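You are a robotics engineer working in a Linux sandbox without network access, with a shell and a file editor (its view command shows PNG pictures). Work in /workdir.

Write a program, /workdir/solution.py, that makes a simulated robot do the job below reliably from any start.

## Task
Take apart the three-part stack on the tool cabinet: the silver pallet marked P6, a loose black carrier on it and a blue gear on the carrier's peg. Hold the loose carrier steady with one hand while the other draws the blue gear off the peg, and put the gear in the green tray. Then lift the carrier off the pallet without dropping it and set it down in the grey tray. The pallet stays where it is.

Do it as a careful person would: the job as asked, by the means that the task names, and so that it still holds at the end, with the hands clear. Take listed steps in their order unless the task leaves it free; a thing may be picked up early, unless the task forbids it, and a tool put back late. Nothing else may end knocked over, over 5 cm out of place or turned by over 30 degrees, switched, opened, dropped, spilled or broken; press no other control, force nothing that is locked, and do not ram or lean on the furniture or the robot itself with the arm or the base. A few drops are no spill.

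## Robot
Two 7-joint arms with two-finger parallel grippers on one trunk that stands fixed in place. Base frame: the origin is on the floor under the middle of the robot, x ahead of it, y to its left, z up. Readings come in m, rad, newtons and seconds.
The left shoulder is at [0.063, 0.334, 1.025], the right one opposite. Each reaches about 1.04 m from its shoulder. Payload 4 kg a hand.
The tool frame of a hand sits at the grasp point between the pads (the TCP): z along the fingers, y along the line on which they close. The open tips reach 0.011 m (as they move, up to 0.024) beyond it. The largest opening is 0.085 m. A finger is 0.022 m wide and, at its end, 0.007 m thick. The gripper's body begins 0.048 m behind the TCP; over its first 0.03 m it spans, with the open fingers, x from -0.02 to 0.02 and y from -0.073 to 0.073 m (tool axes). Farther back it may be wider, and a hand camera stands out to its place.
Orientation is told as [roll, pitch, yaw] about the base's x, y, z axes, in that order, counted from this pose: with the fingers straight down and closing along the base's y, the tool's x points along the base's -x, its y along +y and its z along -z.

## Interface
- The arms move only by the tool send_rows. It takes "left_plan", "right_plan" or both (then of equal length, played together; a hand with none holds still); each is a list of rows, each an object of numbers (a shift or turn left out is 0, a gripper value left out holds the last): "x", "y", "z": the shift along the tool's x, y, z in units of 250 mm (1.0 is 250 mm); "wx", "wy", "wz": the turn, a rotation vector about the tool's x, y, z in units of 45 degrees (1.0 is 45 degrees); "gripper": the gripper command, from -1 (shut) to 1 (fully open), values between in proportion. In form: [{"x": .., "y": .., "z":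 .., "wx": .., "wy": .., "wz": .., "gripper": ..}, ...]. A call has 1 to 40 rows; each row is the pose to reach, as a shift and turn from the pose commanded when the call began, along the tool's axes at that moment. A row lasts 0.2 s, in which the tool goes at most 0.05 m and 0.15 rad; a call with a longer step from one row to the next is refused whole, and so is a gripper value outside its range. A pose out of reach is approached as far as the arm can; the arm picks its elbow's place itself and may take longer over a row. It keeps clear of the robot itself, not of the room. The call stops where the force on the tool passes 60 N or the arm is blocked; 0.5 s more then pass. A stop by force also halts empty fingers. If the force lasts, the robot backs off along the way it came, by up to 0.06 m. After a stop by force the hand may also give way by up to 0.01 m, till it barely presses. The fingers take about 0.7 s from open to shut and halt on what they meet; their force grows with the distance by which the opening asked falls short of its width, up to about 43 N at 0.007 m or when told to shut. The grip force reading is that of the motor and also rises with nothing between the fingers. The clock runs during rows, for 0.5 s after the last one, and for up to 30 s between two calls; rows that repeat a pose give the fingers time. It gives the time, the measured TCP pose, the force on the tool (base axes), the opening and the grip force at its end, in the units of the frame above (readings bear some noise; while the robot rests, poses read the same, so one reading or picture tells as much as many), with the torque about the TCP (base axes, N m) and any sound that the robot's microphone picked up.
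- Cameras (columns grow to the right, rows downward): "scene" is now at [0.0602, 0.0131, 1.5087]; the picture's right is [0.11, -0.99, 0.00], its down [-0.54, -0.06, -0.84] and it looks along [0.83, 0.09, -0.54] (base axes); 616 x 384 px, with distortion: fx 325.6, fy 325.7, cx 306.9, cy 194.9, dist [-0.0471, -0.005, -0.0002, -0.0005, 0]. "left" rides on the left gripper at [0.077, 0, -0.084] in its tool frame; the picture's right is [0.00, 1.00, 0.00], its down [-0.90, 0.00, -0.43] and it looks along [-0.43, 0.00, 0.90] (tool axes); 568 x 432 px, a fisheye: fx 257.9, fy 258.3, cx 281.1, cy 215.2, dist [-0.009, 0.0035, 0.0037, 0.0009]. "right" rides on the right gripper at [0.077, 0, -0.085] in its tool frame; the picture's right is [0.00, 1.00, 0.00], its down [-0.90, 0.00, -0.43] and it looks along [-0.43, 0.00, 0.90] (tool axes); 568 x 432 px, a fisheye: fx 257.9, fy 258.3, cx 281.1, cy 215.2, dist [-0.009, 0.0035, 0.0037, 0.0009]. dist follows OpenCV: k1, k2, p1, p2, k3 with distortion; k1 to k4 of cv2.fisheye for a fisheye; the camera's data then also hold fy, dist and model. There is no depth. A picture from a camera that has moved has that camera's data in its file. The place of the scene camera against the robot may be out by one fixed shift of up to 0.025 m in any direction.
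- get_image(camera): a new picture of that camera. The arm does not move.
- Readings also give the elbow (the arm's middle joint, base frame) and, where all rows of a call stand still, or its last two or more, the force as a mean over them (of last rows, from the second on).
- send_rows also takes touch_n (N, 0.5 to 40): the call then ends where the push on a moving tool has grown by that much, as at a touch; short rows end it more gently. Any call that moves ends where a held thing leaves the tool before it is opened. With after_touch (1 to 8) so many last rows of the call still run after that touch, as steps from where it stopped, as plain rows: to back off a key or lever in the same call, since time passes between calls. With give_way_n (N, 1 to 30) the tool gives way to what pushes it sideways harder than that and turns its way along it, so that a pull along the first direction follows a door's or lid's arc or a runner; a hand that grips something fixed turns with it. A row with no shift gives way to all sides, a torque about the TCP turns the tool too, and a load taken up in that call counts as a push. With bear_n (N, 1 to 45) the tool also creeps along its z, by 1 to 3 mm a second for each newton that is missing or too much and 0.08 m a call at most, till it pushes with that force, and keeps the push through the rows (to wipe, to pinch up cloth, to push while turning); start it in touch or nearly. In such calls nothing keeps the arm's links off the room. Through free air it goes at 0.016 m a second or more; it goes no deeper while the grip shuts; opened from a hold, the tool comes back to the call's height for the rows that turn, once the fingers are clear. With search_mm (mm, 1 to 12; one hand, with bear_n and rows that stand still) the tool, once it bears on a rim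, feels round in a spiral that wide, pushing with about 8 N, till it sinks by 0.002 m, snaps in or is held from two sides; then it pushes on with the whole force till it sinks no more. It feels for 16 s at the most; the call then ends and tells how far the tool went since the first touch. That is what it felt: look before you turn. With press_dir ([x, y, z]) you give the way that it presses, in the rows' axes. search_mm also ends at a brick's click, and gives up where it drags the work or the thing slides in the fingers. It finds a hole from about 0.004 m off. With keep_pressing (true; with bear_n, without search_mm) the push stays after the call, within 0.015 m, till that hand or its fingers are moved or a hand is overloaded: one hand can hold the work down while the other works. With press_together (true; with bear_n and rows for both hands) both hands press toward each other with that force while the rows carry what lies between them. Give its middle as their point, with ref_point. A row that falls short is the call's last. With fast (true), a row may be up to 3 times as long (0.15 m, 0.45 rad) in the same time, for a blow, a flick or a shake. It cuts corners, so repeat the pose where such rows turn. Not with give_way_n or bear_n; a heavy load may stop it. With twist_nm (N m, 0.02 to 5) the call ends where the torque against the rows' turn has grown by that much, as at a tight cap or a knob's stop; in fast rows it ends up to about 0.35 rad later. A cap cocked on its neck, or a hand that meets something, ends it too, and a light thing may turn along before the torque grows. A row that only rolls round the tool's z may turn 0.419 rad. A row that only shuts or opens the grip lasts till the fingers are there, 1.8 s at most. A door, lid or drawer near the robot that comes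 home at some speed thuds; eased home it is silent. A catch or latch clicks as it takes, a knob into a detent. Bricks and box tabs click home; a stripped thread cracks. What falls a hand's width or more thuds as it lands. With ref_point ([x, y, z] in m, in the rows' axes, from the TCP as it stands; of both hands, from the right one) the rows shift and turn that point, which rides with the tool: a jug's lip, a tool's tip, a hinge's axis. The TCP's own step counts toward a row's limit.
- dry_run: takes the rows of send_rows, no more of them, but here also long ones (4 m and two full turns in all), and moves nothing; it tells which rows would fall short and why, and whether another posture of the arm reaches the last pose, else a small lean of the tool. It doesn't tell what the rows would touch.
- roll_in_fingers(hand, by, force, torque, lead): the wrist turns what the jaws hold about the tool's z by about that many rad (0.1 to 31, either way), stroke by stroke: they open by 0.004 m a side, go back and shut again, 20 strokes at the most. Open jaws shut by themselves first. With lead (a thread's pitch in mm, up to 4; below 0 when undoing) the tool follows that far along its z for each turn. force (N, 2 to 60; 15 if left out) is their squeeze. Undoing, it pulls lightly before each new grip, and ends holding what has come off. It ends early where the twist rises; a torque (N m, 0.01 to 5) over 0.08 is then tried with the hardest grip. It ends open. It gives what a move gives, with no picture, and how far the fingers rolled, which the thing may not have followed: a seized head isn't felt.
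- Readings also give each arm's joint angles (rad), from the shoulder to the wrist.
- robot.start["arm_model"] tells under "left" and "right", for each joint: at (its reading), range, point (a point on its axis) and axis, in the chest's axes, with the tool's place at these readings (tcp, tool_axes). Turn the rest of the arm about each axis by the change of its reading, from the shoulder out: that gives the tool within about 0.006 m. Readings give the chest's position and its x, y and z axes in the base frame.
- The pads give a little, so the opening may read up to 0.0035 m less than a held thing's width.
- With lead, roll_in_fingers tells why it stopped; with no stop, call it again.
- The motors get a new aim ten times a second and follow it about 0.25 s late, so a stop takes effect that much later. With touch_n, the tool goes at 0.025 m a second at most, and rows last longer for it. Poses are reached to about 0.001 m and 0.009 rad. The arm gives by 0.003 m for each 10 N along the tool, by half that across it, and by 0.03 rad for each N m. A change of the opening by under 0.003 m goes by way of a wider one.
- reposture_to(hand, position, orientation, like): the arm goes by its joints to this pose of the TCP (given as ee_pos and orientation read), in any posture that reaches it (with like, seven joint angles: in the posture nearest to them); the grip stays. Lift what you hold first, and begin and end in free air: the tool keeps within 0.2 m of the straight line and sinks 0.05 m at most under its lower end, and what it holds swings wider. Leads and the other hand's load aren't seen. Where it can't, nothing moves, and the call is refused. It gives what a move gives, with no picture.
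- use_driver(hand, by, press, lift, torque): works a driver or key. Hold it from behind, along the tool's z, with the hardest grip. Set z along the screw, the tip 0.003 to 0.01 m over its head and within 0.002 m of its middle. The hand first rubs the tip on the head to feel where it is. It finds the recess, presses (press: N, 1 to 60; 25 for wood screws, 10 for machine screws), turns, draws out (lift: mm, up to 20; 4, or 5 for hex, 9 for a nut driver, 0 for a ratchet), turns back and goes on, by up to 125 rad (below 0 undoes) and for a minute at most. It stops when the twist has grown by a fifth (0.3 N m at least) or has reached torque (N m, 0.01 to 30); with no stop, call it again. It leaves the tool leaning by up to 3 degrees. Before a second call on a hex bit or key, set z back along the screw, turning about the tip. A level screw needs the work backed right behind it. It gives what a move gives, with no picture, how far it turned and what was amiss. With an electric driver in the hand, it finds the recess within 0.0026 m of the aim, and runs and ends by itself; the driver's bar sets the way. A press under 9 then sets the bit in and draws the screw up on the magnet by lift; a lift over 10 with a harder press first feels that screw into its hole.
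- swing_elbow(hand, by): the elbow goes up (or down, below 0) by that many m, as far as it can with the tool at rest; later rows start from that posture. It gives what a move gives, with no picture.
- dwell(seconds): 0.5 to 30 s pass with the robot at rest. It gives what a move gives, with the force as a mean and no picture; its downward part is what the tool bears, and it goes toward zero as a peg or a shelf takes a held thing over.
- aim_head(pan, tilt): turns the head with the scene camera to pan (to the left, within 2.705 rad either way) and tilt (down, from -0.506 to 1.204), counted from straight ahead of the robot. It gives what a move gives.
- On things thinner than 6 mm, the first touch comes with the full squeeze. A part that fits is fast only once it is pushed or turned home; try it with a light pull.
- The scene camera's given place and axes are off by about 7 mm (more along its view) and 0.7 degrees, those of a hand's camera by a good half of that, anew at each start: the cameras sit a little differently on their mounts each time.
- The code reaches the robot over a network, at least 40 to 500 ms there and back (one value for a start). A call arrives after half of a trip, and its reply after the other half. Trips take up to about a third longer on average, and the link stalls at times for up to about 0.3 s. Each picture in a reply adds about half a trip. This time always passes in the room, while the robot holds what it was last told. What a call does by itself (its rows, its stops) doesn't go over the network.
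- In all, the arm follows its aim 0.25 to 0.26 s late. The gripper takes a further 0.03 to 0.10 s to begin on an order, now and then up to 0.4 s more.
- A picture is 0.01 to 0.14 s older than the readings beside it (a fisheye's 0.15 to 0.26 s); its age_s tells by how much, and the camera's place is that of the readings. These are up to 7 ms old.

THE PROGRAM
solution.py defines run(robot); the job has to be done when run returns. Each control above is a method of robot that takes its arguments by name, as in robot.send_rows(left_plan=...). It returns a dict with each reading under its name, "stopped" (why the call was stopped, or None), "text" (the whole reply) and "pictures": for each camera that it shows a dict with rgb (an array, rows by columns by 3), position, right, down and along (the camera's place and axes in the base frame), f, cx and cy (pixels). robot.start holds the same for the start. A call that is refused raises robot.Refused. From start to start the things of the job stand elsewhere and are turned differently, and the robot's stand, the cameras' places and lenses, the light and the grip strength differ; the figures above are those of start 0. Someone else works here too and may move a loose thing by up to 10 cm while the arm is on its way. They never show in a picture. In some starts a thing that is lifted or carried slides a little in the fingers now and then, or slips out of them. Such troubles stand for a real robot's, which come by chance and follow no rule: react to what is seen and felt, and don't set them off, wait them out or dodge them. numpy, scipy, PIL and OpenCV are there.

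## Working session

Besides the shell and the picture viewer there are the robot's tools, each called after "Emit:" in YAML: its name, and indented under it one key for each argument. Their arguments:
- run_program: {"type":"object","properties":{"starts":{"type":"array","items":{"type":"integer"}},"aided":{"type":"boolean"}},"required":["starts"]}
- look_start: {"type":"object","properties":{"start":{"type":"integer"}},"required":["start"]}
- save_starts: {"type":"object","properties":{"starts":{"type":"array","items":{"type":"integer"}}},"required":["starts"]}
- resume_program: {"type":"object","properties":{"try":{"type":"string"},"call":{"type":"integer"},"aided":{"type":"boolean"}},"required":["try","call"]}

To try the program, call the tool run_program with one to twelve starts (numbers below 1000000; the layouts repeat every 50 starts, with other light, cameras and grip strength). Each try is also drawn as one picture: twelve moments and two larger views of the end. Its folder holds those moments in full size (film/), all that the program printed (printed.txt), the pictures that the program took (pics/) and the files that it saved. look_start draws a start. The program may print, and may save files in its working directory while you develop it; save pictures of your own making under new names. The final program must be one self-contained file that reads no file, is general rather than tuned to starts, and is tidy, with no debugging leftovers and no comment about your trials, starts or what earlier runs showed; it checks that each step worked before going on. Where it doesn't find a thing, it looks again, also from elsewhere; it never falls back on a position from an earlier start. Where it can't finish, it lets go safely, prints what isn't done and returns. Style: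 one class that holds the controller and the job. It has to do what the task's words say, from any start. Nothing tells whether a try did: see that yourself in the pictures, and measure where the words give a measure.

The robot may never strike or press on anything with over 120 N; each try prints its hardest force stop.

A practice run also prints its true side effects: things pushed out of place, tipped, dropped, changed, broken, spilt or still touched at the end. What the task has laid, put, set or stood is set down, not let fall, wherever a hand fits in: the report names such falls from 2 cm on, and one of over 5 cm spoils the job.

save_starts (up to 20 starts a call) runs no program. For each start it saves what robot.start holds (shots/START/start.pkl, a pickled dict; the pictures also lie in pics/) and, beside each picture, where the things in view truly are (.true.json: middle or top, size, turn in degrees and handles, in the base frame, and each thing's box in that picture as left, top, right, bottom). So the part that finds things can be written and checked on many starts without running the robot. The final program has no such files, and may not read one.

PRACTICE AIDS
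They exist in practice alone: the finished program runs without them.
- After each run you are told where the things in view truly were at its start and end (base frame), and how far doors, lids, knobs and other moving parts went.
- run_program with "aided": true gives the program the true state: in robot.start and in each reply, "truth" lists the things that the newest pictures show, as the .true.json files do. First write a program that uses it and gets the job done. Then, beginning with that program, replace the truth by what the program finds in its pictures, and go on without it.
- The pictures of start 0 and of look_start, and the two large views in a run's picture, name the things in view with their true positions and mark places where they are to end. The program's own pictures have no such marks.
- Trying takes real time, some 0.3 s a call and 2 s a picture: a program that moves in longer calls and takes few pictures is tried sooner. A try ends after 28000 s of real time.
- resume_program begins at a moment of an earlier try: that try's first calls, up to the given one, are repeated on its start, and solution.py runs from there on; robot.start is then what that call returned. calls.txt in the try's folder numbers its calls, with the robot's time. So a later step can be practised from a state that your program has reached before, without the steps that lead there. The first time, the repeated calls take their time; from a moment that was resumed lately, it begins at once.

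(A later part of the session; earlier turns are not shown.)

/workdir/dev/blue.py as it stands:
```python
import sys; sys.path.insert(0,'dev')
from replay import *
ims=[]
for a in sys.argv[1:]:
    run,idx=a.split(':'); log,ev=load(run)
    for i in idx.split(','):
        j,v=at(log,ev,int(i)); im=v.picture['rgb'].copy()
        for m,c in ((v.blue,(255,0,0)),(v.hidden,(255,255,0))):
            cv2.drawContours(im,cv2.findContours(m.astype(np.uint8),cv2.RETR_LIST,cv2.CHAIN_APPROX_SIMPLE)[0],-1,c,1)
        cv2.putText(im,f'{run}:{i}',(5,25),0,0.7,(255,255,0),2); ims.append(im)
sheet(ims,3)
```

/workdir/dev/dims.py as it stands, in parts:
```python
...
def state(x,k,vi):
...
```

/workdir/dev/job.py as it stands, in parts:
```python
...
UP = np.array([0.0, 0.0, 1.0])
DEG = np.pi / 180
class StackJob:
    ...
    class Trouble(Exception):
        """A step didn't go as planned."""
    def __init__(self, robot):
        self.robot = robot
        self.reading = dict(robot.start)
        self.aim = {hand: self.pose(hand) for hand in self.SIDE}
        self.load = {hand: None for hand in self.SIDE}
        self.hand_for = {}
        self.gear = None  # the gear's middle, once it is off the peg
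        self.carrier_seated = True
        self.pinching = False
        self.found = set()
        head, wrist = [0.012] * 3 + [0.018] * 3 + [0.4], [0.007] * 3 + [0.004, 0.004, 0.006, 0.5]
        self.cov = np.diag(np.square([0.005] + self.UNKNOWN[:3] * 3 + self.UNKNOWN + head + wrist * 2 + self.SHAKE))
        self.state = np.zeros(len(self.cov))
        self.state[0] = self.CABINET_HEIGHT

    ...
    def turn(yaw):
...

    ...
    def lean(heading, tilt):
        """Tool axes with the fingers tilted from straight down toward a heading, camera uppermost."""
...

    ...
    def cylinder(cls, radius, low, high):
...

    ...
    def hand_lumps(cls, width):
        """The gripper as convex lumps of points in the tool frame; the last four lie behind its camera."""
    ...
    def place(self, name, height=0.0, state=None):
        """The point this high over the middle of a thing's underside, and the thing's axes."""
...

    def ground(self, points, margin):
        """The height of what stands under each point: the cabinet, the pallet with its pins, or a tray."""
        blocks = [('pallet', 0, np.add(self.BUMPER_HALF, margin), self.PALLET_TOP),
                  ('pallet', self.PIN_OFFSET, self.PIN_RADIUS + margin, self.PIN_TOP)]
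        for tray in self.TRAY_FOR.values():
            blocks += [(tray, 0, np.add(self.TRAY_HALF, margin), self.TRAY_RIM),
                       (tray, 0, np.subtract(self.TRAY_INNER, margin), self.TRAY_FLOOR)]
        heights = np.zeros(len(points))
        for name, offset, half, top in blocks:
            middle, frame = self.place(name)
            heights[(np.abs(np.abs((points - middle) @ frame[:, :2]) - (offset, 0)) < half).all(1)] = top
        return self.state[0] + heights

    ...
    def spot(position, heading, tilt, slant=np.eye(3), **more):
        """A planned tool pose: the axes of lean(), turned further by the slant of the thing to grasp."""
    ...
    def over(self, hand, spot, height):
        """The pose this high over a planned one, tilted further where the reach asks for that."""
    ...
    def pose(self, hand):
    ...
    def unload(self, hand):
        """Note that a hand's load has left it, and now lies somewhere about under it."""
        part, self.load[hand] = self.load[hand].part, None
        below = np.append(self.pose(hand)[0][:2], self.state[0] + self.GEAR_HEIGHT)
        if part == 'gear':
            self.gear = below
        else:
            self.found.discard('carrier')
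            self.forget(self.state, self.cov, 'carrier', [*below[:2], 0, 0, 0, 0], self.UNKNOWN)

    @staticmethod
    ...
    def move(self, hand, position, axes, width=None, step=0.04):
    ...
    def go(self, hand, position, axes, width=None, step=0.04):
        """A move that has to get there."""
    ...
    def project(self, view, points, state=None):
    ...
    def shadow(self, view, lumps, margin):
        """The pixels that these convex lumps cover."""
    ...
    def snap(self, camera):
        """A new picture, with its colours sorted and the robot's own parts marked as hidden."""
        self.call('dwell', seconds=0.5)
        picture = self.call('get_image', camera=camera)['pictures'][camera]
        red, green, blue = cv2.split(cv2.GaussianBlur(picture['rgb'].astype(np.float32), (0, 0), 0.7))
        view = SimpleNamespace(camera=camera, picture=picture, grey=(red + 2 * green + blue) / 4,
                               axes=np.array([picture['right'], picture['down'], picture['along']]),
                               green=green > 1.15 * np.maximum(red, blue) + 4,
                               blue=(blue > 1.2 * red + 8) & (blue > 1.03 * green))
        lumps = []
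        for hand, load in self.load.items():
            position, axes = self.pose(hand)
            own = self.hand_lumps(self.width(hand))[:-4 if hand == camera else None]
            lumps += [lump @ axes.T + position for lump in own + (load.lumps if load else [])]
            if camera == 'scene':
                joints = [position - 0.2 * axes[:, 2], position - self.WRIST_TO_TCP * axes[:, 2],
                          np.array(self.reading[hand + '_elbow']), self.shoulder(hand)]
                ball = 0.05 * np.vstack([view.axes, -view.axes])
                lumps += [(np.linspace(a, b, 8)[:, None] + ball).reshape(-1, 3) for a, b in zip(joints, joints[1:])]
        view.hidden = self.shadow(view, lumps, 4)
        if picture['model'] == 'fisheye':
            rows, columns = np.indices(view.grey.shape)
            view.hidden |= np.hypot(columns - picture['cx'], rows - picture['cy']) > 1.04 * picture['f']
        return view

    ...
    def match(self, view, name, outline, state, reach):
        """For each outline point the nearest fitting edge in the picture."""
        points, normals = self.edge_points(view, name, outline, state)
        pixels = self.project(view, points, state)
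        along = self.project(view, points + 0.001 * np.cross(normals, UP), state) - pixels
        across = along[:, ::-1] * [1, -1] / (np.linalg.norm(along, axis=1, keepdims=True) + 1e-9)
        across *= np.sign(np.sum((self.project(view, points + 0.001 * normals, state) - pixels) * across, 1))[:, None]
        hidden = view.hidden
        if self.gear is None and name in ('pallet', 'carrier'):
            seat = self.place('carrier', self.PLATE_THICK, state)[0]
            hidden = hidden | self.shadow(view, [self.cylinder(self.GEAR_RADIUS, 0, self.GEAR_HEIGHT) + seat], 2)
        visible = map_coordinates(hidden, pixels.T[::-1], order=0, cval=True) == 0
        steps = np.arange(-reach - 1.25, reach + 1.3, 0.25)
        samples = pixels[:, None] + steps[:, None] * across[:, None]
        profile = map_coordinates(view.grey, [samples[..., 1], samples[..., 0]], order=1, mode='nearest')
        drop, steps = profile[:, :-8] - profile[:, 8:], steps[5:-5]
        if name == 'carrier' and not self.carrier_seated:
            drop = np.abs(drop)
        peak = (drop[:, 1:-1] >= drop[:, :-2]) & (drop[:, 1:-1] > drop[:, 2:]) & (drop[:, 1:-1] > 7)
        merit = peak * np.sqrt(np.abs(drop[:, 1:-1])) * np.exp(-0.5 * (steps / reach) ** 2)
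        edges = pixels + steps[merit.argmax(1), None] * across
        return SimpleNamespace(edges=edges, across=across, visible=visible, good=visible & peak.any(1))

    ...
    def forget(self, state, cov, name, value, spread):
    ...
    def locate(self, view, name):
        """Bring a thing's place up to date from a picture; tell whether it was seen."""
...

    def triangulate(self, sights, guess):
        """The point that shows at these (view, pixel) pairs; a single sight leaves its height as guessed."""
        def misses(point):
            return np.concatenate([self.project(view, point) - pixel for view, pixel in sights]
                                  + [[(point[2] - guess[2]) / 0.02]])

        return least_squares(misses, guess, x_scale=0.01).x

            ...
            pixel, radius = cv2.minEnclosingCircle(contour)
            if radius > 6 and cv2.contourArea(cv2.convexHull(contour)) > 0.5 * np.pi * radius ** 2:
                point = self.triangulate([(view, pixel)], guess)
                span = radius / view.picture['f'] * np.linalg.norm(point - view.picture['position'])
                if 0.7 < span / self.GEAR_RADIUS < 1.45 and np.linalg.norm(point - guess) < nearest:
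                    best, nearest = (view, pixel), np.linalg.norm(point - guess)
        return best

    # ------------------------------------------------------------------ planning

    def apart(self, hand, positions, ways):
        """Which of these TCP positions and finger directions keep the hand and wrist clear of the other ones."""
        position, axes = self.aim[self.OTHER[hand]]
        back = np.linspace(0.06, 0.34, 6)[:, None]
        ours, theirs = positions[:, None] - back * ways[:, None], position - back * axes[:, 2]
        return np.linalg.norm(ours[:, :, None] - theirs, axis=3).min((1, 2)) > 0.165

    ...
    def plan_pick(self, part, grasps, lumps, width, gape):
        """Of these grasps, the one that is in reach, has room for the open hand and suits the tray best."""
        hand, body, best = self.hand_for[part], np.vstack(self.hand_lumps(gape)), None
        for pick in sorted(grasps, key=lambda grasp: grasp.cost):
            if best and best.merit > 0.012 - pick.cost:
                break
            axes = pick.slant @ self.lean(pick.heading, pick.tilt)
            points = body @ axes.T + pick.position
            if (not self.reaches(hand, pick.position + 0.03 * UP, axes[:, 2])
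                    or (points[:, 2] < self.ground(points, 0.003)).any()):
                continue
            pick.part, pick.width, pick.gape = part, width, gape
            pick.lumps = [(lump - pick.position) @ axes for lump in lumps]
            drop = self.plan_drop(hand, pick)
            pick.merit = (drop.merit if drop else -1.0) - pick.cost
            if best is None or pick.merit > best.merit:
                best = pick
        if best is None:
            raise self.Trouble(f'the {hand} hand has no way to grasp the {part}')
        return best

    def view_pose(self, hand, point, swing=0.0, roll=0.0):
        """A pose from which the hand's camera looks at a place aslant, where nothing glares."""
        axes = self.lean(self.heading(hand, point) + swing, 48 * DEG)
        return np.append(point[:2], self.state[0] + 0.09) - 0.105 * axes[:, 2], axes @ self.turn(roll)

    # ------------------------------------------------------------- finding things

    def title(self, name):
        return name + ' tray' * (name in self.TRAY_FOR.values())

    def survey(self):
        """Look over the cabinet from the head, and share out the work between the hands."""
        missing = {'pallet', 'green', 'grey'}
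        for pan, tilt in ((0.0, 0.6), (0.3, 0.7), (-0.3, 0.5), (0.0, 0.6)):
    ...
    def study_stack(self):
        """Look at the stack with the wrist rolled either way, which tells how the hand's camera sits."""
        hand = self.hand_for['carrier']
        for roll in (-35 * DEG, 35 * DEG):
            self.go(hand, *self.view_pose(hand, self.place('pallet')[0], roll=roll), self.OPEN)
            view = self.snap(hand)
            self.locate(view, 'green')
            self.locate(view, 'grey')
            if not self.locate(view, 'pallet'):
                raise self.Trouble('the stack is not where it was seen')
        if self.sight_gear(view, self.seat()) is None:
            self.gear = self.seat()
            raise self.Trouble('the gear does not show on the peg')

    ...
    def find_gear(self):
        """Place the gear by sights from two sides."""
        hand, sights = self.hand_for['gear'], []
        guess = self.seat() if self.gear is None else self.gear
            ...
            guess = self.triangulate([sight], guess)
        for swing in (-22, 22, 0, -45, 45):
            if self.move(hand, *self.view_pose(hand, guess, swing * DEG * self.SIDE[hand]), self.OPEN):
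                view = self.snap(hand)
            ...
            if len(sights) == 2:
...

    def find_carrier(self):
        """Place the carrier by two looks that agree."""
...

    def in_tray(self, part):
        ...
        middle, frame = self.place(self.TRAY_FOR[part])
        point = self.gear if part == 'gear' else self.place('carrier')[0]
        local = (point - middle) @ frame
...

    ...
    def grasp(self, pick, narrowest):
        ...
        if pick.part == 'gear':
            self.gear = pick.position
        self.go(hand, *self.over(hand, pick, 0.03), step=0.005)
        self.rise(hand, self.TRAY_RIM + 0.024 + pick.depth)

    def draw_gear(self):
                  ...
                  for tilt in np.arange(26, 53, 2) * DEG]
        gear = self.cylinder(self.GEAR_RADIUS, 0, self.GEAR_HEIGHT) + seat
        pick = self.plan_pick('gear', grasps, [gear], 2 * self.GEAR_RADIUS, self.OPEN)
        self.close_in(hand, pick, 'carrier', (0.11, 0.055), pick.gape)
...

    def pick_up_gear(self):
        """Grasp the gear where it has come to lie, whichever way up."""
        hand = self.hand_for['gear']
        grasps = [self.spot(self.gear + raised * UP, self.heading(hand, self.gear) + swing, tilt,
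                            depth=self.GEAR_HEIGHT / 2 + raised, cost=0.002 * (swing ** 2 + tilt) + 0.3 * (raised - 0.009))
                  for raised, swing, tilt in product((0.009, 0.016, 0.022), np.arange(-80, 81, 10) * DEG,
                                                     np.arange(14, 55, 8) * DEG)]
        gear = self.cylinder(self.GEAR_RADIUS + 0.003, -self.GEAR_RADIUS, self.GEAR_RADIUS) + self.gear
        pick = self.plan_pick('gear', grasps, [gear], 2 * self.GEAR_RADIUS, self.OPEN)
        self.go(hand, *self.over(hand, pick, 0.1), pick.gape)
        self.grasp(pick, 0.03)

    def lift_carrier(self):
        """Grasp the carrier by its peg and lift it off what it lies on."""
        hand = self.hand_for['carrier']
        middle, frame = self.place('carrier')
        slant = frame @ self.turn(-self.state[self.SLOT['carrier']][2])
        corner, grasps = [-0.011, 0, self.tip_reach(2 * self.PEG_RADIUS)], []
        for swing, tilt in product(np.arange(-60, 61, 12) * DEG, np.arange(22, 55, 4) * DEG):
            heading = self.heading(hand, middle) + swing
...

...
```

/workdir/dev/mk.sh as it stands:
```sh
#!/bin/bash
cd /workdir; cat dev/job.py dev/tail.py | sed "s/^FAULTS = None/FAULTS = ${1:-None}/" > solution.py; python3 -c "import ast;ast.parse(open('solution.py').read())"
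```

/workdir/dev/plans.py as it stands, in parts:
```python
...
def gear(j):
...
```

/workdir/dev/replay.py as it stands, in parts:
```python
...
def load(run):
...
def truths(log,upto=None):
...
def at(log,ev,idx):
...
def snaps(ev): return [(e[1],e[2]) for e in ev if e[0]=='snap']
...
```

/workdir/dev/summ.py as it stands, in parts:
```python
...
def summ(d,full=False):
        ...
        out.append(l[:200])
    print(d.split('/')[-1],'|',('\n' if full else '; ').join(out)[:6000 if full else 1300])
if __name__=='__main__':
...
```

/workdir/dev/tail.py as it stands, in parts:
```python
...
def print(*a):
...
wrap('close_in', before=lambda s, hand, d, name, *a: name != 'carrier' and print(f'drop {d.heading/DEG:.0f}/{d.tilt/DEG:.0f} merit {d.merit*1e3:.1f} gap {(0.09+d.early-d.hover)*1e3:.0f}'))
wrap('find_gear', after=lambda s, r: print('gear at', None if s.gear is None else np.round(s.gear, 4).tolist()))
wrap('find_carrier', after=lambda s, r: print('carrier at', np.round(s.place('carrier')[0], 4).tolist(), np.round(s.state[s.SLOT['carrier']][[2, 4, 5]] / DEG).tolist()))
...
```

```bash
cd /workdir && cp dev/job.py dev/job_v3.py && python3 - <<'EOF'
s=open('dev/job.py').read()
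def rep(a,b,n=1):
    global s
    assert s.count(a)==n,(a,s.count(a)); s=s.replace(a,b)
def between(a,b,new):
    global s
    i=s.index(a); k=s.index(b,i); s=s[:i]+new+s[k:]
rep("""self.gear = None  # the gear's middle, once it is off the peg""","""self.gear = None  # the gear's middle and slant, once it is off the peg""")
rep("""        below = np.append(self.pose(hand)[0][:2], self.state[0] + self.GEAR_HEIGHT)
        if part == 'gear':
            self.gear = below
        else:
            self.found.discard('carrier')
            self.forget(self.state, self.cov, 'carrier', [*below[:2], 0, 0, 0, 0], self.UNKNOWN)
""","""        x, y, _ = self.pose(hand)[0]
        if part == 'gear':
            self.gear = np.array([x, y, self.state[0] + self.GEAR_HEIGHT, 0, 0])
        else:
            self.found.discard('carrier')
            self.forget(self.state, self.cov, 'carrier', [x, y, 0, 0, 0, 0], self.UNKNOWN)
""")
rep("""    def ground(self, points, margin):""","""    def seat(self, state=None):
        \"\"\"The gear's pose while it sits on the peg.\"\"\"
        return np.append(self.place('carrier', self.PLATE_THICK + self.GEAR_HEIGHT / 2, state)[0], [0, 0])

    def gear_points(self, pose):
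        points = self.cylinder(self.GEAR_RADIUS, -self.GEAR_HEIGHT / 2, self.GEAR_HEIGHT / 2)
        return Rotation.from_rotvec([*pose[3:], 0]).apply(points) + pose[:3]

    def ground(self, points, margin):""")
rep("blue=(blue > 1.2 * red + 8) & (blue > 1.03 * green))","blue=(blue > 1.1 * red + 8) & (blue > 1.02 * green))")
rep("""        if self.gear is None and name in ('pallet', 'carrier'):
            seat = self.place('carrier', self.PLATE_THICK, state)[0]
            hidden = hidden | self.shadow(view, [self.cylinder(self.GEAR_RADIUS, 0, self.GEAR_HEIGHT) + seat], 2)
""","""        if name in ('pallet', 'carrier'):
            hidden = hidden | self.shadow(view, [self.gear_points(self.seat(state) if self.gear is None else self.gear)], 2)
""")
between("    def triangulate(self","    # ------------------------------------------------------------------ planning",'''    def fit_gear(self, sights, guess):
        """The gear's pose whose silhouettes best match these (view, contour) pairs."""
        angles = np.arange(24) * 15 * DEG
        ways = np.array([np.cos(angles), np.sin(angles)])
        points = self.gear_points(np.zeros(5))

        def misses(pose):
            placed = Rotation.from_rotvec([*pose[3:], 0]).apply(points) + pose[:3]
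            gaps = [(self.project(view, placed) @ ways).max(0) - (contour @ ways).max(0) for view, contour in sights]
            return np.concatenate(gaps + [(pose[2:] - [guess[2], 0, 0]) / [0.02, 0.5, 0.5]])

        scale = [0.01, 0.01, 0.01, 0.3, 0.3]
        middle = least_squares(lambda point: misses(np.append(point, [0, 0])), guess[:3], x_scale=0.01).x
        return min((least_squares(misses, [*middle, *slant], x_scale=scale, loss='cauchy', f_scale=1.5, max_nfev=30)
                    for slant in [(0, 0), *1.1 * ways.T[::4]]), key=lambda result: result.cost).x

    def sight_gear(self, view, guess):
        """The round blue patch of the gear's size that shows nearest to a guessed place."""
        kernel = np.ones((3, 3) if view.camera == 'scene' else (7, 7))
        blue = cv2.morphologyEx((view.blue & ~view.hidden).astype(np.uint8), cv2.MORPH_CLOSE, np.ones((3, 3)))
        cores = cv2.findContours(cv2.morphologyEx(blue, cv2.MORPH_OPEN, kernel), cv2.RETR_EXTERNAL, cv2.CHAIN_APPROX_NONE)[0]
        best, nearest = None, 0.35
        for core in cores:
            pixel, radius = cv2.minEnclosingCircle(core)
            if radius > 6 and cv2.contourArea(cv2.convexHull(core)) > 0.45 * np.pi * radius ** 2:
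                point = np.append(least_squares(lambda at: self.project(view, np.append(at, guess[2])) - pixel,
                                                guess[:2], x_scale=0.01).x, guess[2])
                span = radius / view.picture['f'] * np.linalg.norm(point - view.picture['position'])
                if 0.7 < span / self.GEAR_RADIUS < 1.45 and np.linalg.norm(point - guess[:3]) < nearest:
                    patch = cv2.dilate(cv2.drawContours(np.zeros_like(blue), [core], 0, 1, cv2.FILLED), kernel) & blue
                    best, nearest = (view, cv2.convexHull(cv2.findNonZero(patch))[:, 0]), np.linalg.norm(point - guess[:3])
        return best

''')
rep("""        hand, body, best = self.hand_for[part], np.vstack(self.hand_lumps(gape)), None
""","""        hand, best = self.hand_for[part], None
        body = np.vstack(self.hand_lumps(gape) + self.hand_lumps(width))
""")
between("    def view_pose(self","    # ------------------------------------------------------------- finding things",'''    def view_pose(self, hand, point, tilt, swing=0.0, roll=0.0):
        """A pose from which the hand's camera has a place in the middle of its picture."""
        axes = self.lean(self.heading(hand, point[:3]) + swing, tilt)
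        return np.append(point[:2], self.state[0] + 0.075) - 0.125 * axes[:, 2], axes @ self.turn(roll)

''')
rep("self.view_pose(hand, self.place('pallet')[0], roll=roll)","self.view_pose(hand, self.place('pallet')[0], 48 * DEG, roll=roll)")
between("        if self.sight_gear(view, self.seat()) is None:","    def find_carrier(self):",'''        if view.blue[self.shadow(view, [self.gear_points(self.seat())], 0)].mean() < 0.03:
            self.gear = self.seat()
            raise self.Trouble('the gear does not show on the peg')

    def find_gear(self):
        """Place the gear by sights from two sides, taken aslant, where its top doesn't glare."""
        hand, sights, guess = self.hand_for['gear'], [], self.gear
        if not self.pinching and (sight := self.sight_gear(self.snap('scene'), guess)):
            guess = self.fit_gear([sight], guess)
        for swing, tilt in np.array([(-25, 62), (25, 62), (0, 66), (-45, 58), (0, 32), (45, 58)]) * DEG:
            if self.move(hand, *self.view_pose(hand, guess, tilt, swing * self.SIDE[hand]), self.OPEN):
                view = self.snap(hand)
                self.locate(view, 'green')
                if sight := self.sight_gear(view, guess):
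                    sights.append(sight)
                    guess = self.fit_gear(sights, guess)
            if len(sights) == 2:
                self.gear = None if np.linalg.norm(guess[:3] - self.seat()[:3]) < 0.009 else guess
                return
        raise self.Trouble('the gear is not to be seen')

''')
rep("""        for swing in (-22, 22, 0, -45, 45):
            if self.move(hand, *self.view_pose(hand, self.place('carrier')[0], swing * DEG), self.OPEN):""","""        for swing, tilt in np.array([(-22, 44), (22, 44), (0, 30), (-45, 44), (45, 44), (0, 62)]) * DEG:
            if self.move(hand, *self.view_pose(hand, self.place('carrier')[0], tilt, swing), self.OPEN):""")
rep("point = self.gear if part == 'gear' else","point = self.gear[:3] if part == 'gear' else")
rep("""            self.gear = pick.position
""","""            self.gear = np.append(pick.position, [0, 0])
""")
rep("""        gear = self.cylinder(self.GEAR_RADIUS, 0, self.GEAR_HEIGHT) + seat
        pick = self.plan_pick('gear', grasps, [gear], 2 * self.GEAR_RADIUS, self.OPEN)""","""        pick = self.plan_pick('gear', grasps, [self.gear_points(self.seat())], 2 * self.GEAR_RADIUS, self.OPEN)""")
between("    def pick_up_gear(self):","    def lift_carrier(self):",'''    def pick_up_gear(self):
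        """Grasp the gear across its teeth or else by its faces, however it has come to lie."""
        hand, middle, points = self.hand_for['gear'], self.gear[:3], self.gear_points(self.gear)
        axis, across, along = Rotation.from_rotvec([*self.gear[3:], 0]).apply(UP), [], []
        for raised, swing, tilt in product((0.009, 0.016, 0.023, 0.03), np.arange(-100, 101, 8) * DEG, np.arange(14, 55, 8) * DEG):
            heading = self.heading(hand, middle) + swing
            skew = abs(self.lean(heading, tilt)[:, 1] @ axis)
            grasp = self.spot(middle + raised * UP, heading, tilt, depth=middle[2] + raised - points[:, 2].min(),
                              cost=0.002 * (swing ** 2 + tilt) + 0.3 * raised + 0.02 * min(skew, 1 - skew))
            if skew < 0.25 or skew > 0.95:
                (across if skew < 0.25 else along).append(grasp)
        try:
            pick = self.plan_pick('gear', across, [points], 2 * self.GEAR_RADIUS, self.OPEN)
        except self.Trouble:
            pick = self.plan_pick('gear', along, [points], self.GEAR_HEIGHT, 0.065)
        self.go(hand, *self.over(hand, pick, 0.1), pick.gape)
        self.grasp(pick, 0.03)

''')
open('dev/job.py','w').write(s)
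EOF
cat > /tmp/a.py <<'EOF'
import sys; sys.path.insert(0,'dev')
from replay import *
for run,pairs in {'13_50':[(56,59)],'13_55':[(56,59),(78,81),(110,113)],'13_57':[(56,59),(70,73)],'13_54':[(27,30)],'13_52':[(68,71)],'13_51':[(48,51)],'12_29':[(48,51)],'13_59':[(48,51)]}.items():
  log,ev=load(run)
  for pr in pairs:
    T=truths(log,pr[1]+1)['gear']; guess=np.r_[np.add(T['centre'],[0.02,-0.02,0.01]),0,0]; S=[]; t=time.time()
    for i in pr:
        try: j,v=at(log,ev,i)
        except IndexError: print(run,i,snaps(ev)[:14]); continue
        s=j.sight_gear(v,guess)
        if s: S.append(s); guess=j.fit_gear(S,guess)
    print(run,pr,len(S),(guess[:3]-T['centre'])*1e3,round(np.linalg.norm(guess[3:])/DEG),T['tilt'],round(time.time()-t,1))
EOF
python3 /tmp/a.py
```

```text
13_50 (56, 59) 2 [ 1.6 -0.9 -2.6] 64 62 0.8
13_55 (56, 59) 2 [ 1.3 -1.2 -1.8] 25 23 0.9
13_55 (78, 81) 2 [  8.6  -0.9 -13.7] 18 0 0.9
13_55 (110, 113) 1 [  4.3   2.5 -10.4] 9 0 0.3
13_57 (56, 59) 2 [ 1.5 -0.1 -2. ] 65 61 0.7
13_57 (70, 73) 2 [ 1.3  0.3 -1.9] 65 61 0.7
13_54 (27, 30) 2 [ 0.7 -1.  -4.4] 6 0 0.5
13_52 (68, 71) 0 [ 20. -20.  10.] 0 0 0.1
13_51 (48, 51) 2 [ 6.  -1.1 -4.3] 23 0 0.7
12_29 (48, 51) 2 [ 4.4 -2.2 -8.7] 15 0 0.7
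13_59 (48, 51) 2 [ 4.6 -1.8 -8.2] 18 0 0.8
```

```bash
cd /workdir && sed -i 's/(blue > 1.02 \* green))/(blue > 0.85 * green))/' dev/job.py && python3 /tmp/a.py && python3 dev/blue.py 13_55:78,110,113 13_51:48,51 12_29:48
```

```text
13_50 (56, 59) 2 [ 1.6 -0.2 -1.9] 63 62 1.3
13_55 (56, 59) 2 [ 1.3 -1.2 -1.8] 25 23 1.2
13_55 (78, 81) 2 [ 4.3 -1.1 -5.7] 13 0 0.7
13_55 (110, 113) 1 [ 1.1  0.8 -1.4] 6 0 0.3
13_57 (56, 59) 2 [ 1.4  0.5 -0.9] 64 61 0.7
13_57 (70, 73) 2 [ 1.1  0.8 -1.2] 64 61 0.8
13_54 (27, 30) 2 [ 0.7 -1.  -4.4] 6 0 0.5
13_52 (68, 71) 0 [ 20. -20.  10.] 0 0 0.1
13_51 (48, 51) 2 [ 1.4 -0.1  0.2] 6 0 0.9
12_29 (48, 51) 2 [ 1.6 -1.  -2.3] 6 0 0.6
13_59 (48, 51) 2 [ 0.8 -1.  -1.7] 7 0 0.5
```

View /tmp/m.png

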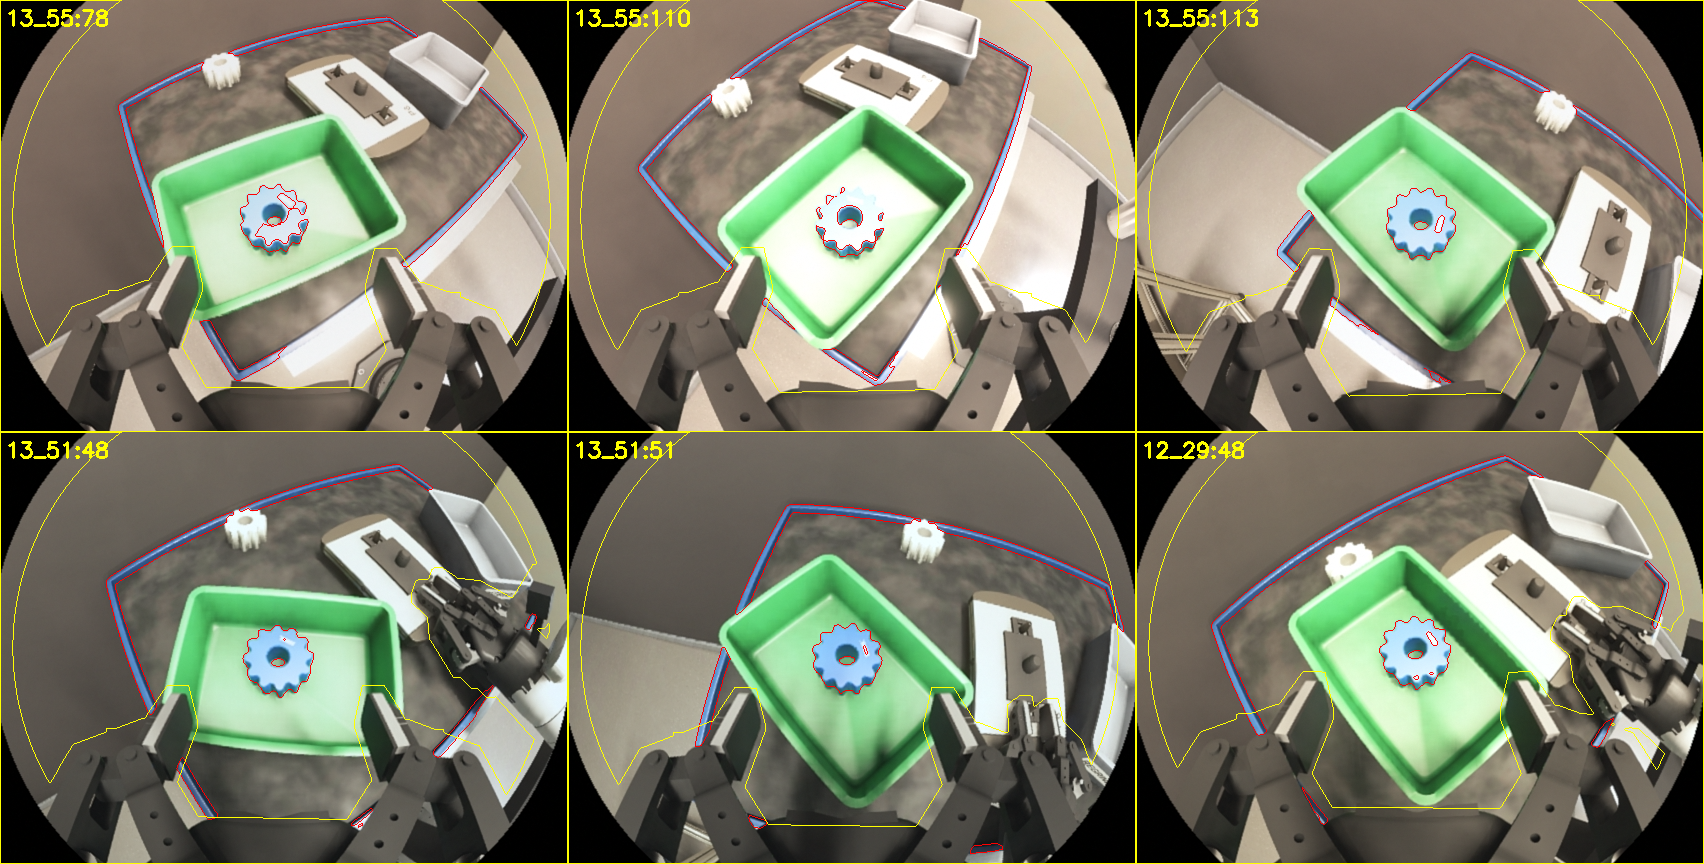

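```bash
cd /workdir && dev/mk.sh "{'gear':(-0.9,1.0),'carrier':(-0.9,1.0)}" && cat > dev/brief.sh <<'EOF'
#!/bin/bash
cd /workdir; for d in runs/$(printf %03d $1)_start*; do s=${d##*start}; echo -n "== $s: "; python3 dev/summ.py $1 $s full | sed 's/^[0-9_]*start[0-9]* | //' | grep -v -E "sup |force on the tool changed|NOT SEEN|width 0.03[12]|width 0.06[67]|width 0.01[78]|feel 0.0$|feel 0.00[3-7]|gap -0$|merit 1[0-9]\.[0-9]$" | sed 's/Trying again: the //; s/Done: the gear.*/DONE/' | cut -c1-110 | awk '!s[substr($0,index($0,"]"))]++' | head -${2:-14} | tr '\n' ';'; echo; done
EOF
chmod +x dev/brief.sh; sed -i 's/\[:6000 if full else 1300\]/[:600000 if full else 1300]/' dev/summ.py; sed -i "s/np.round(s.gear, 4).tolist()))/np.round(s.gear[:3], 4).tolist(), None if s.gear is None else round(np.linalg.norm(s.gear[3:]) \/ DEG)))/" dev/tail.py;  dev/mk.sh "{'gear':(-0.9,1.0),'carrier':(-0.9,1.0)}"
```

```text
(no output)
```

Emit:
run_program:
  starts: [50,52,54,57,60,61,62,63]
  aided: true

```text
start 50: the program ran to its end; ended at 270 s after 134 calls; force stops 0; side effects: gear blue tipped; picture: runs/014_start50/film.png
truly, at the start (base frame, m): gear carrier middle [0.717, -0.05, 1.01], turned 0.0 degrees; 12-tooth trial gear middle [0.717, -0.05, 1.02], turned 0.0 degrees; conveyor pallet middle [0.717, -0.05, 0.989], turned 0.0 degrees
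truly, at the end (base frame, m): gear carrier middle [0.717, -0.051, 1.01], turned 1.0 degrees; 12-tooth trial gear middle [0.778, 0.04, 1.024], turned -15.0 degrees; good tray top [0.752, 0.16, 0.964], turned -73.0 degrees; regrind tray top [0.836, -0.24, 0.964], turned -170.0 degrees; passed-parts tray middle [0.752, 0.16, 0.995], turned -73.0 degrees; regrind tray middle [0.836, -0.24, 0.995], turned -170.0 degrees; conveyor pallet middle [0.717, -0.05, 0.989], turned 0.0 degrees
truly, parts that move: top tool cabinet drawer slides from 0 (shut) to 375 (open) mm: 0 at the start, 0 to 0 on the way, 0 at the end; second tool cabinet drawer slides from 0 (shut) to 375 (open) mm: 0 at the start, 0 to 0 on the way, 0 at the end; third tool cabinet drawer slides from 0 (shut) to 375 (open) mm: 0 at the start, 0 to 0 on the way, 0 at the end

start 52: the program ran to its end; ended at 334 s after 198 calls; force stops 0; side effects: carrier was dropped, not set down; picture: runs/014_start52/film.png
truly, at the start (base frame, m): gear carrier middle [0.817, 0.0, 1.01], turned 0.0 degrees; 12-tooth trial gear middle [0.817, 0.0, 1.02], turned 0.0 degrees; regrind tray top [0.912, -0.203, 0.964], turned 111.0 degrees
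truly, at the end (base frame, m): gear carrier middle [0.905, -0.092, 0.972], turned 21.0 degrees; 12-tooth trial gear middle [0.878, 0.201, 0.982], turned 40.0 degrees; good tray top [0.863, 0.204, 0.964], turned 92.0 degrees; regrind tray top [0.912, -0.203, 0.964], turned 111.0 degrees; passed-parts tray middle [0.863, 0.204, 0.995], turned 92.0 degrees
truly, parts that move: top tool cabinet drawer slides from 0 (shut) to 375 (open) mm: 0 at the start, 0 to 0 on the way, 0 at the end; second tool cabinet drawer slides from 0 (shut) to 375 (open) mm: 0 at the start, 0 to 0 on the way, 0 at the end; third tool cabinet drawer slides from 0 (shut) to 375 (open) mm: 0 at the start, 0 to 0 on the way, 0 at the end

start 54: the program ran to its end; ended at 219 s after 122 calls; force stops 0; side effects: gear blue tipped; gear blue was dropped, not set down; picture: runs/014_start54/film.png
truly, at the start (base frame, m): gear carrier middle [0.822, -0.05, 1.01], turned 0.0 degrees; 12-tooth trial gear middle [0.822, -0.05, 1.02], turned 0.0 degrees; good tray top [0.823, 0.142, 0.964], turned -177.0 degrees
truly, at the end (base frame, m): gear carrier middle [0.822, -0.05, 1.01], turned 0.0 degrees; 12-tooth trial gear middle [0.86, 0.038, 0.994], turned 1.0 degrees; good tray top [0.823, 0.144, 0.964], turned -177.0 degrees; regrind tray top [0.908, -0.255, 0.964], turned 83.0 degrees; passed-parts tray middle [0.823, 0.144, 0.995], turned -177.0 degrees
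truly, parts that move: top tool cabinet drawer slides from 0 (shut) to 375 (open) mm: 0 at the start, 0 to 0 on the way, 0 at the end; second tool cabinet drawer slides from 0 (shut) to 375 (open) mm: 0 at the start, 0 to 0 on the way, 0 at the end; third tool cabinet drawer slides from 0 (shut) to 375 (open) mm: 0 at the start, 0 to 0 on the way, 0 at the end

start 57: the program ran to its end; ended at 267 s after 145 calls; force stops 0; side effects: gear blue tipped; picture: runs/014_start57/film.png
truly, at the start (base frame, m): gear carrier middle [0.727, 0.0, 1.01], turned 0.0 degrees; 12-tooth trial gear middle [0.727, 0.0, 1.02], turned 0.0 degrees; passed-parts tray middle [0.712, 0.22, 0.995], turned 83.0 degrees; conveyor pallet middle [0.727, 0.0, 0.989], turned 0.0 degrees
truly, at the end (base frame, m): gear carrier middle [0.871, -0.222, 0.976], turned -19.0 degrees; 12-tooth trial gear middle [0.722, 0.24, 0.998], turned 85.0 degrees; good tray top [0.713, 0.225, 0.964], turned 84.0 degrees; regrind tray top [0.87, -0.227, 0.964], turned -94.0 degrees; passed-parts tray middle [0.713, 0.225, 0.995], turned 84.0 degrees; regrind tray middle [0.87, -0.227, 0.995], turned -94.0 degrees
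truly, parts that move: top tool cabinet drawer slides from 0 (shut) to 375 (open) mm: 0 at the start, 0 to 0 on the way, 0 at the end; second tool cabinet drawer slides from 0 (shut) to 375 (open) mm: 0 at the start, 0 to 0 on the way, 0 at the end; third tool cabinet drawer slides from 0 (shut) to 375 (open) mm: 0 at the start, 0 to 0 on the way, 0 at the end

start 60: the program ran to its end; ended at 237 s after 118 calls; force stops 0; side effects: gear blue tipped; gear blue was dropped, not set down; picture: runs/014_start60/film.png
truly, at the start (base frame, m): gear carrier middle [0.735, 0.05, 1.01], turned 0.0 degrees; 12-tooth trial gear middle [0.735, 0.05, 1.02], turned 0.0 degrees; regrind tray top [0.803, -0.149, 0.964], turned 50.0 degrees
truly, at the end (base frame, m): gear carrier middle [0.735, 0.049, 1.01], turned 1.0 degrees; 12-tooth trial gear middle [0.787, 0.192, 0.978], turned 90.0 degrees; good tray top [0.754, 0.296, 0.964], turned -170.0 degrees; regrind tray top [0.803, -0.149, 0.964], turned 50.0 degrees; passed-parts tray middle [0.754, 0.296, 0.995], turned -170.0 degrees; regrind tray middle [0.803, -0.149, 0.995], turned 50.0 degrees
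truly, parts that move: top tool cabinet drawer slides from 0 (shut) to 375 (open) mm: 0 at the start, 0 to 0 on the way, 0 at the end; second tool cabinet drawer slides from 0 (shut) to 375 (open) mm: 0 at the start, 0 to 0 on the way, 0 at the end; third tool cabinet drawer slides from 0 (shut) to 375 (open) mm: 0 at the start, 0 to 0 on the way, 0 at the end

start 61: the program ran to its end; ended at 190 s after 94 calls; force stops 0; side effects: carrier was dropped, not set down; picture: runs/014_start61/film.png
truly, at the start (base frame, m): gear carrier middle [0.724, -0.05, 1.01], turned 0.0 degrees; 12-tooth trial gear middle [0.724, -0.05, 1.02], turned 0.0 degrees; good tray top [0.735, 0.202, 0.964], turned -3.0 degrees; regrind tray top [0.75, -0.256, 0.964], turned -82.0 degrees; passed-parts tray middle [0.735, 0.202, 0.995], turned -3.0 degrees
truly, at the end (base frame, m): gear carrier middle [0.744, -0.239, 0.976], turned -15.0 degrees; 12-tooth trial gear middle [0.745, 0.187, 0.982], turned -14.0 degrees; good tray top [0.735, 0.202, 0.964], turned -3.0 degrees; regrind tray top [0.75, -0.256, 0.964], turned -81.0 degrees; regrind tray middle [0.75, -0.256, 0.995], turned -81.0 degrees; passed-parts tray middle [0.735, 0.202, 0.995], turned -3.0 degrees; conveyor pallet middle [0.724, -0.05, 0.989], turned 0.0 degrees
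truly, parts that move: top tool cabinet drawer slides from 0 (shut) to 375 (open) mm: 0 at the start, 0 to 0 on the way, 0 at the end; second tool cabinet drawer slides from 0 (shut) to 375 (open) mm: 0 at the start, 0 to 0 on the way, 0 at the end; third tool cabinet drawer slides from 0 (shut) to 375 (open) mm: 0 at the start, 0 to 0 on the way, 0 at the end

start 62: the program ran to its end; ended at 251 s after 133 calls; force stops 0; side effects: none; picture: runs/014_start62/film.png
truly, at the start (base frame, m): gear carrier middle [0.781, 0.05, 1.01], turned 0.0 degrees; 12-tooth trial gear middle [0.781, 0.05, 1.02], turned 0.0 degrees; good tray top [0.793, 0.253, 0.964], turned -175.0 degrees
truly, at the end (base frame, m): gear carrier middle [0.781, 0.05, 1.01], turned 0.0 degrees; 12-tooth trial gear middle [0.78, 0.086, 1.028], turned 3.0 degrees; good tray top [0.793, 0.253, 0.964], turned -175.0 degrees; regrind tray top [0.864, -0.157, 0.964], turned -168.0 degrees; passed-parts tray middle [0.793, 0.253, 0.995], turned -175.0 degrees
truly, parts that move: top tool cabinet drawer slides from 0 (shut) to 375 (open) mm: 0 at the start, 0 to 0 on the way, 0 at the end; second tool cabinet drawer slides from 0 (shut) to 375 (open) mm: 0 at the start, 0 to 0 on the way, 0 at the end; third tool cabinet drawer slides from 0 (shut) to 375 (open) mm: 0 at the start, 0 to 0 on the way, 0 at the end

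start 63: the program ran to its end; ended at 259 s after 130 calls; force stops 0; side effects: none; picture: runs/014_start63/film.png
truly, at the start (base frame, m): gear carrier middle [0.736, 0.05, 1.01], turned 0.0 degrees; 12-tooth trial gear middle [0.736, 0.05, 1.02], turned 0.0 degrees; good tray top [0.706, 0.28, 0.964], turned 0.0 degrees; regrind tray middle [0.687, -0.155, 0.995], turned -4.0 degrees; passed-parts tray middle [0.706, 0.28, 0.995], turned 0.0 degrees; conveyor pallet middle [0.736, 0.05, 0.989], turned 0.0 degrees
truly, at the end (base frame, m): gear carrier middle [0.687, -0.153, 0.976], turned -62.0 degrees; 12-tooth trial gear middle [0.718, 0.264, 0.982], turned -8.0 degrees; good tray top [0.706, 0.28, 0.964], turned 0.0 degrees; regrind tray top [0.687, -0.155, 0.964], turned -4.0 degrees; passed-parts tray middle [0.706, 0.28, 0.995], turned 0.0 degrees; regrind tray middle [0.687, -0.155, 0.995], turned -4.0 degrees
truly, parts that move: top tool cabinet drawer slides from 0 (shut) to 375 (open) mm: 0 at the start, 0 to 0 on the way, 0 at the end; second tool cabinet drawer slides from 0 (shut) to 375 (open) mm: 0 at the start, 0 to 0 on the way, 0 at the end; third tool cabinet drawer slides from 0 (shut) to 375 (open) mm: 0 at the start, 0 to 0 on the way, 0 at the end
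```

```bash
cd /workdir && dev/brief.sh 14
```

```text
== 50: [37] INJECT slip gear 0.33 [0.736, 0.038, 1.087];[41] gear slipped out of the fingers.;[59] gear err [1, -1, -2] z 1.024 tilt 66;[59] pick gear -74/46 merit 4.7;  [60 120.4] send_rows left hand out of reach, approached as far as the arm can: row 10 (row 10: joint 7 at it;[61] left hand did not get to [0.78  0.039 1.138].;  [62 122.7] send_rows left hand out of reach, approached as far as the arm can: row 2 (row 2: joint 7 at its ;[78] left hand did not get to [0.779 0.039 1.138].;  [112 222.5] send_rows left hand out of reach, approached as far as the arm can: row 10 (row 10: joint 7 at i;  [114 224.9] send_rows left hand out of reach, approached as far as the arm can: row 2 (row 2: joint 7 at its;[128] pick gear -74/46 merit 4.8;[130] Giving up: the gear could not be brought into its tray.;[134] Not done: the gear is not in the green tray.;[134] Not done: the carrier is not in the grey tray.;
== 52: [35] INJECT slip gear -0.25 [0.816, 0.0, 1.063];[39] gear slipped out of the fingers.;[57] gear at None None;[91] drop -5/34 merit 12.0 gap 0;[105] gear err [1, 0, 0] z 0.982 tilt 0;[118] carrier err [0, 0, 0] z 1.01 tilt 0;[129] INJECT slip carrier 0.47 [0.862, -0.106, 1.088];[133] carrier slipped out of the fingers.;[145] carrier err [1, 1, -2] z 0.972 tilt 0;[145] right hand has no way to grasp the carrier.;[195] Giving up: the carrier could not be brought into its tray.;[198] Not done: the carrier is not in the grey tray.;
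== 54: [26] pick gear -44/40 merit 7.4;[37] drop -58/34 merit 8.9 gap 0;[37] INJECT slip gear 0.3 [0.825, 0.022, 1.089];[41] gear slipped out of the fingers.;[62] gear err [0, -2, -3] z 0.994 tilt 90;[62] left hand has no way to grasp the gear.;[77] gear err [0, -2, -4] z 0.994 tilt 90;[119] gear err [-1, -2, -3] z 0.994 tilt 90;[119] Giving up: the gear could not be brought into its tray.;[122] Not done: the gear is not in the green tray.;[122] Not done: the carrier is not in the grey tray.;
== 57: MOVED[39] green [0.712 0.22  0.995]->[0.713 0.225 0.995] yaw 84.0 tilt 0;[37] INJECT slip gear 0.34 [0.723, 0.081, 1.087];[41] gear slipped out of the fingers.;[59] gear err [-2, 3, 7] z 0.994 tilt 90;[59] pick gear -96/38 merit -1.1;[64] width 0.0395;[72] feel 0.0158;[82] gear err [2, 0, -3] z 0.998 tilt 90;[91] carrier err [0, 0, 0] z 1.01 tilt 0;[101] INJECT slip carrier -0.41 [0.727, -0.002, 1.081];[105] carrier slipped out of the fingers.;[117] carrier err [1, -1, 0] z 1.01 tilt 0;[142] carrier err [0, 0, 3] z 0.976 tilt 0;[145] DONE;
== 60: [37] INJECT slip gear 0.27 [0.748, 0.137, 1.087];[41] gear slipped out of the fingers.;[59] gear err [-7, 3, 12] z 0.978 tilt 180;[59] left hand has no way to grasp the gear.;[73] gear err [-3, 3, 11] z 0.978 tilt 180;[87] gear err [-6, 3, 15] z 0.978 tilt 180;[101] gear err [-7, 4, 11] z 0.978 tilt 180;[115] gear err [-4, 3, 13] z 0.978 tilt 180;[115] Giving up: the gear could not be brought into its tray.;[118] Not done: the gear is not in the green tray.;[118] Not done: the carrier is not in the grey tray.;
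== 61: [51] gear err [0, 1, 1] z 0.982 tilt 0;[64] carrier err [0, 1, 0] z 1.01 tilt 0;[75] drop 7/22 merit 12.7 gap 0;[75] INJECT slip carrier 0.88 [0.749, -0.238, 1.088];  [77 161.7] send_rows heard: thud;[79] carrier slipped out of the fingers.;[91] carrier err [-1, 1, 3] z 0.976 tilt 0;[94] DONE;
== 62: [37] INJECT slip gear 0.01 [0.782, 0.056, 1.087];[41] gear slipped out of the fingers.;[59] gear err [2, -1, -4] z 1.028 tilt 26;[59] pick gear -55/30 merit 6.8;  [60 113.3] send_rows left hand out of reach, approached as far as the arm can: row 10 (row 10: joint 7 at it;[61] left hand did not get to [0.782 0.085 1.133].;  [62 115.4] send_rows left hand out of reach, approached as far as the arm can: row 2 (row 2: joint 7 at its ;[76] gear err [0, -1, -2] z 1.028 tilt 26;[76] pick gear -71/38 merit 4.8;[78] left hand did not get to [0.78  0.085 1.135].;[93] pick gear -71/38 merit 4.7;[110] pick gear -71/38 merit 5.0;  [111 207.6] send_rows left hand out of reach, approached as far as the arm can: row 10 (row 10: joint 7 at i;  [113 209.6] send_rows left hand out of reach, approached as far as the arm can: row 2 (row 2: joint 7 at its;
== 63: [35] INJECT slip gear -0.02 [0.737, 0.05, 1.038];[39] left hand did not get to [0.737 0.05  1.065].;[55] feel 0.0092;[65] gear err [3, -1, 0] z 0.982 tilt 0;[74] carrier err [-1, 0, 0] z 1.01 tilt 0;[85] drop -12/26 merit 12.2 gap 0;[85] INJECT slip carrier 0.49 [0.707, -0.067, 1.088];[89] carrier slipped out of the fingers.;[102] carrier err [0, 2, -1] z 1.042 tilt 0;[127] carrier err [-1, 0, 2] z 0.976 tilt 0;[130] DONE;
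```

```bash
cd /workdir && dev/mk.sh
```

```text
(no output)
```

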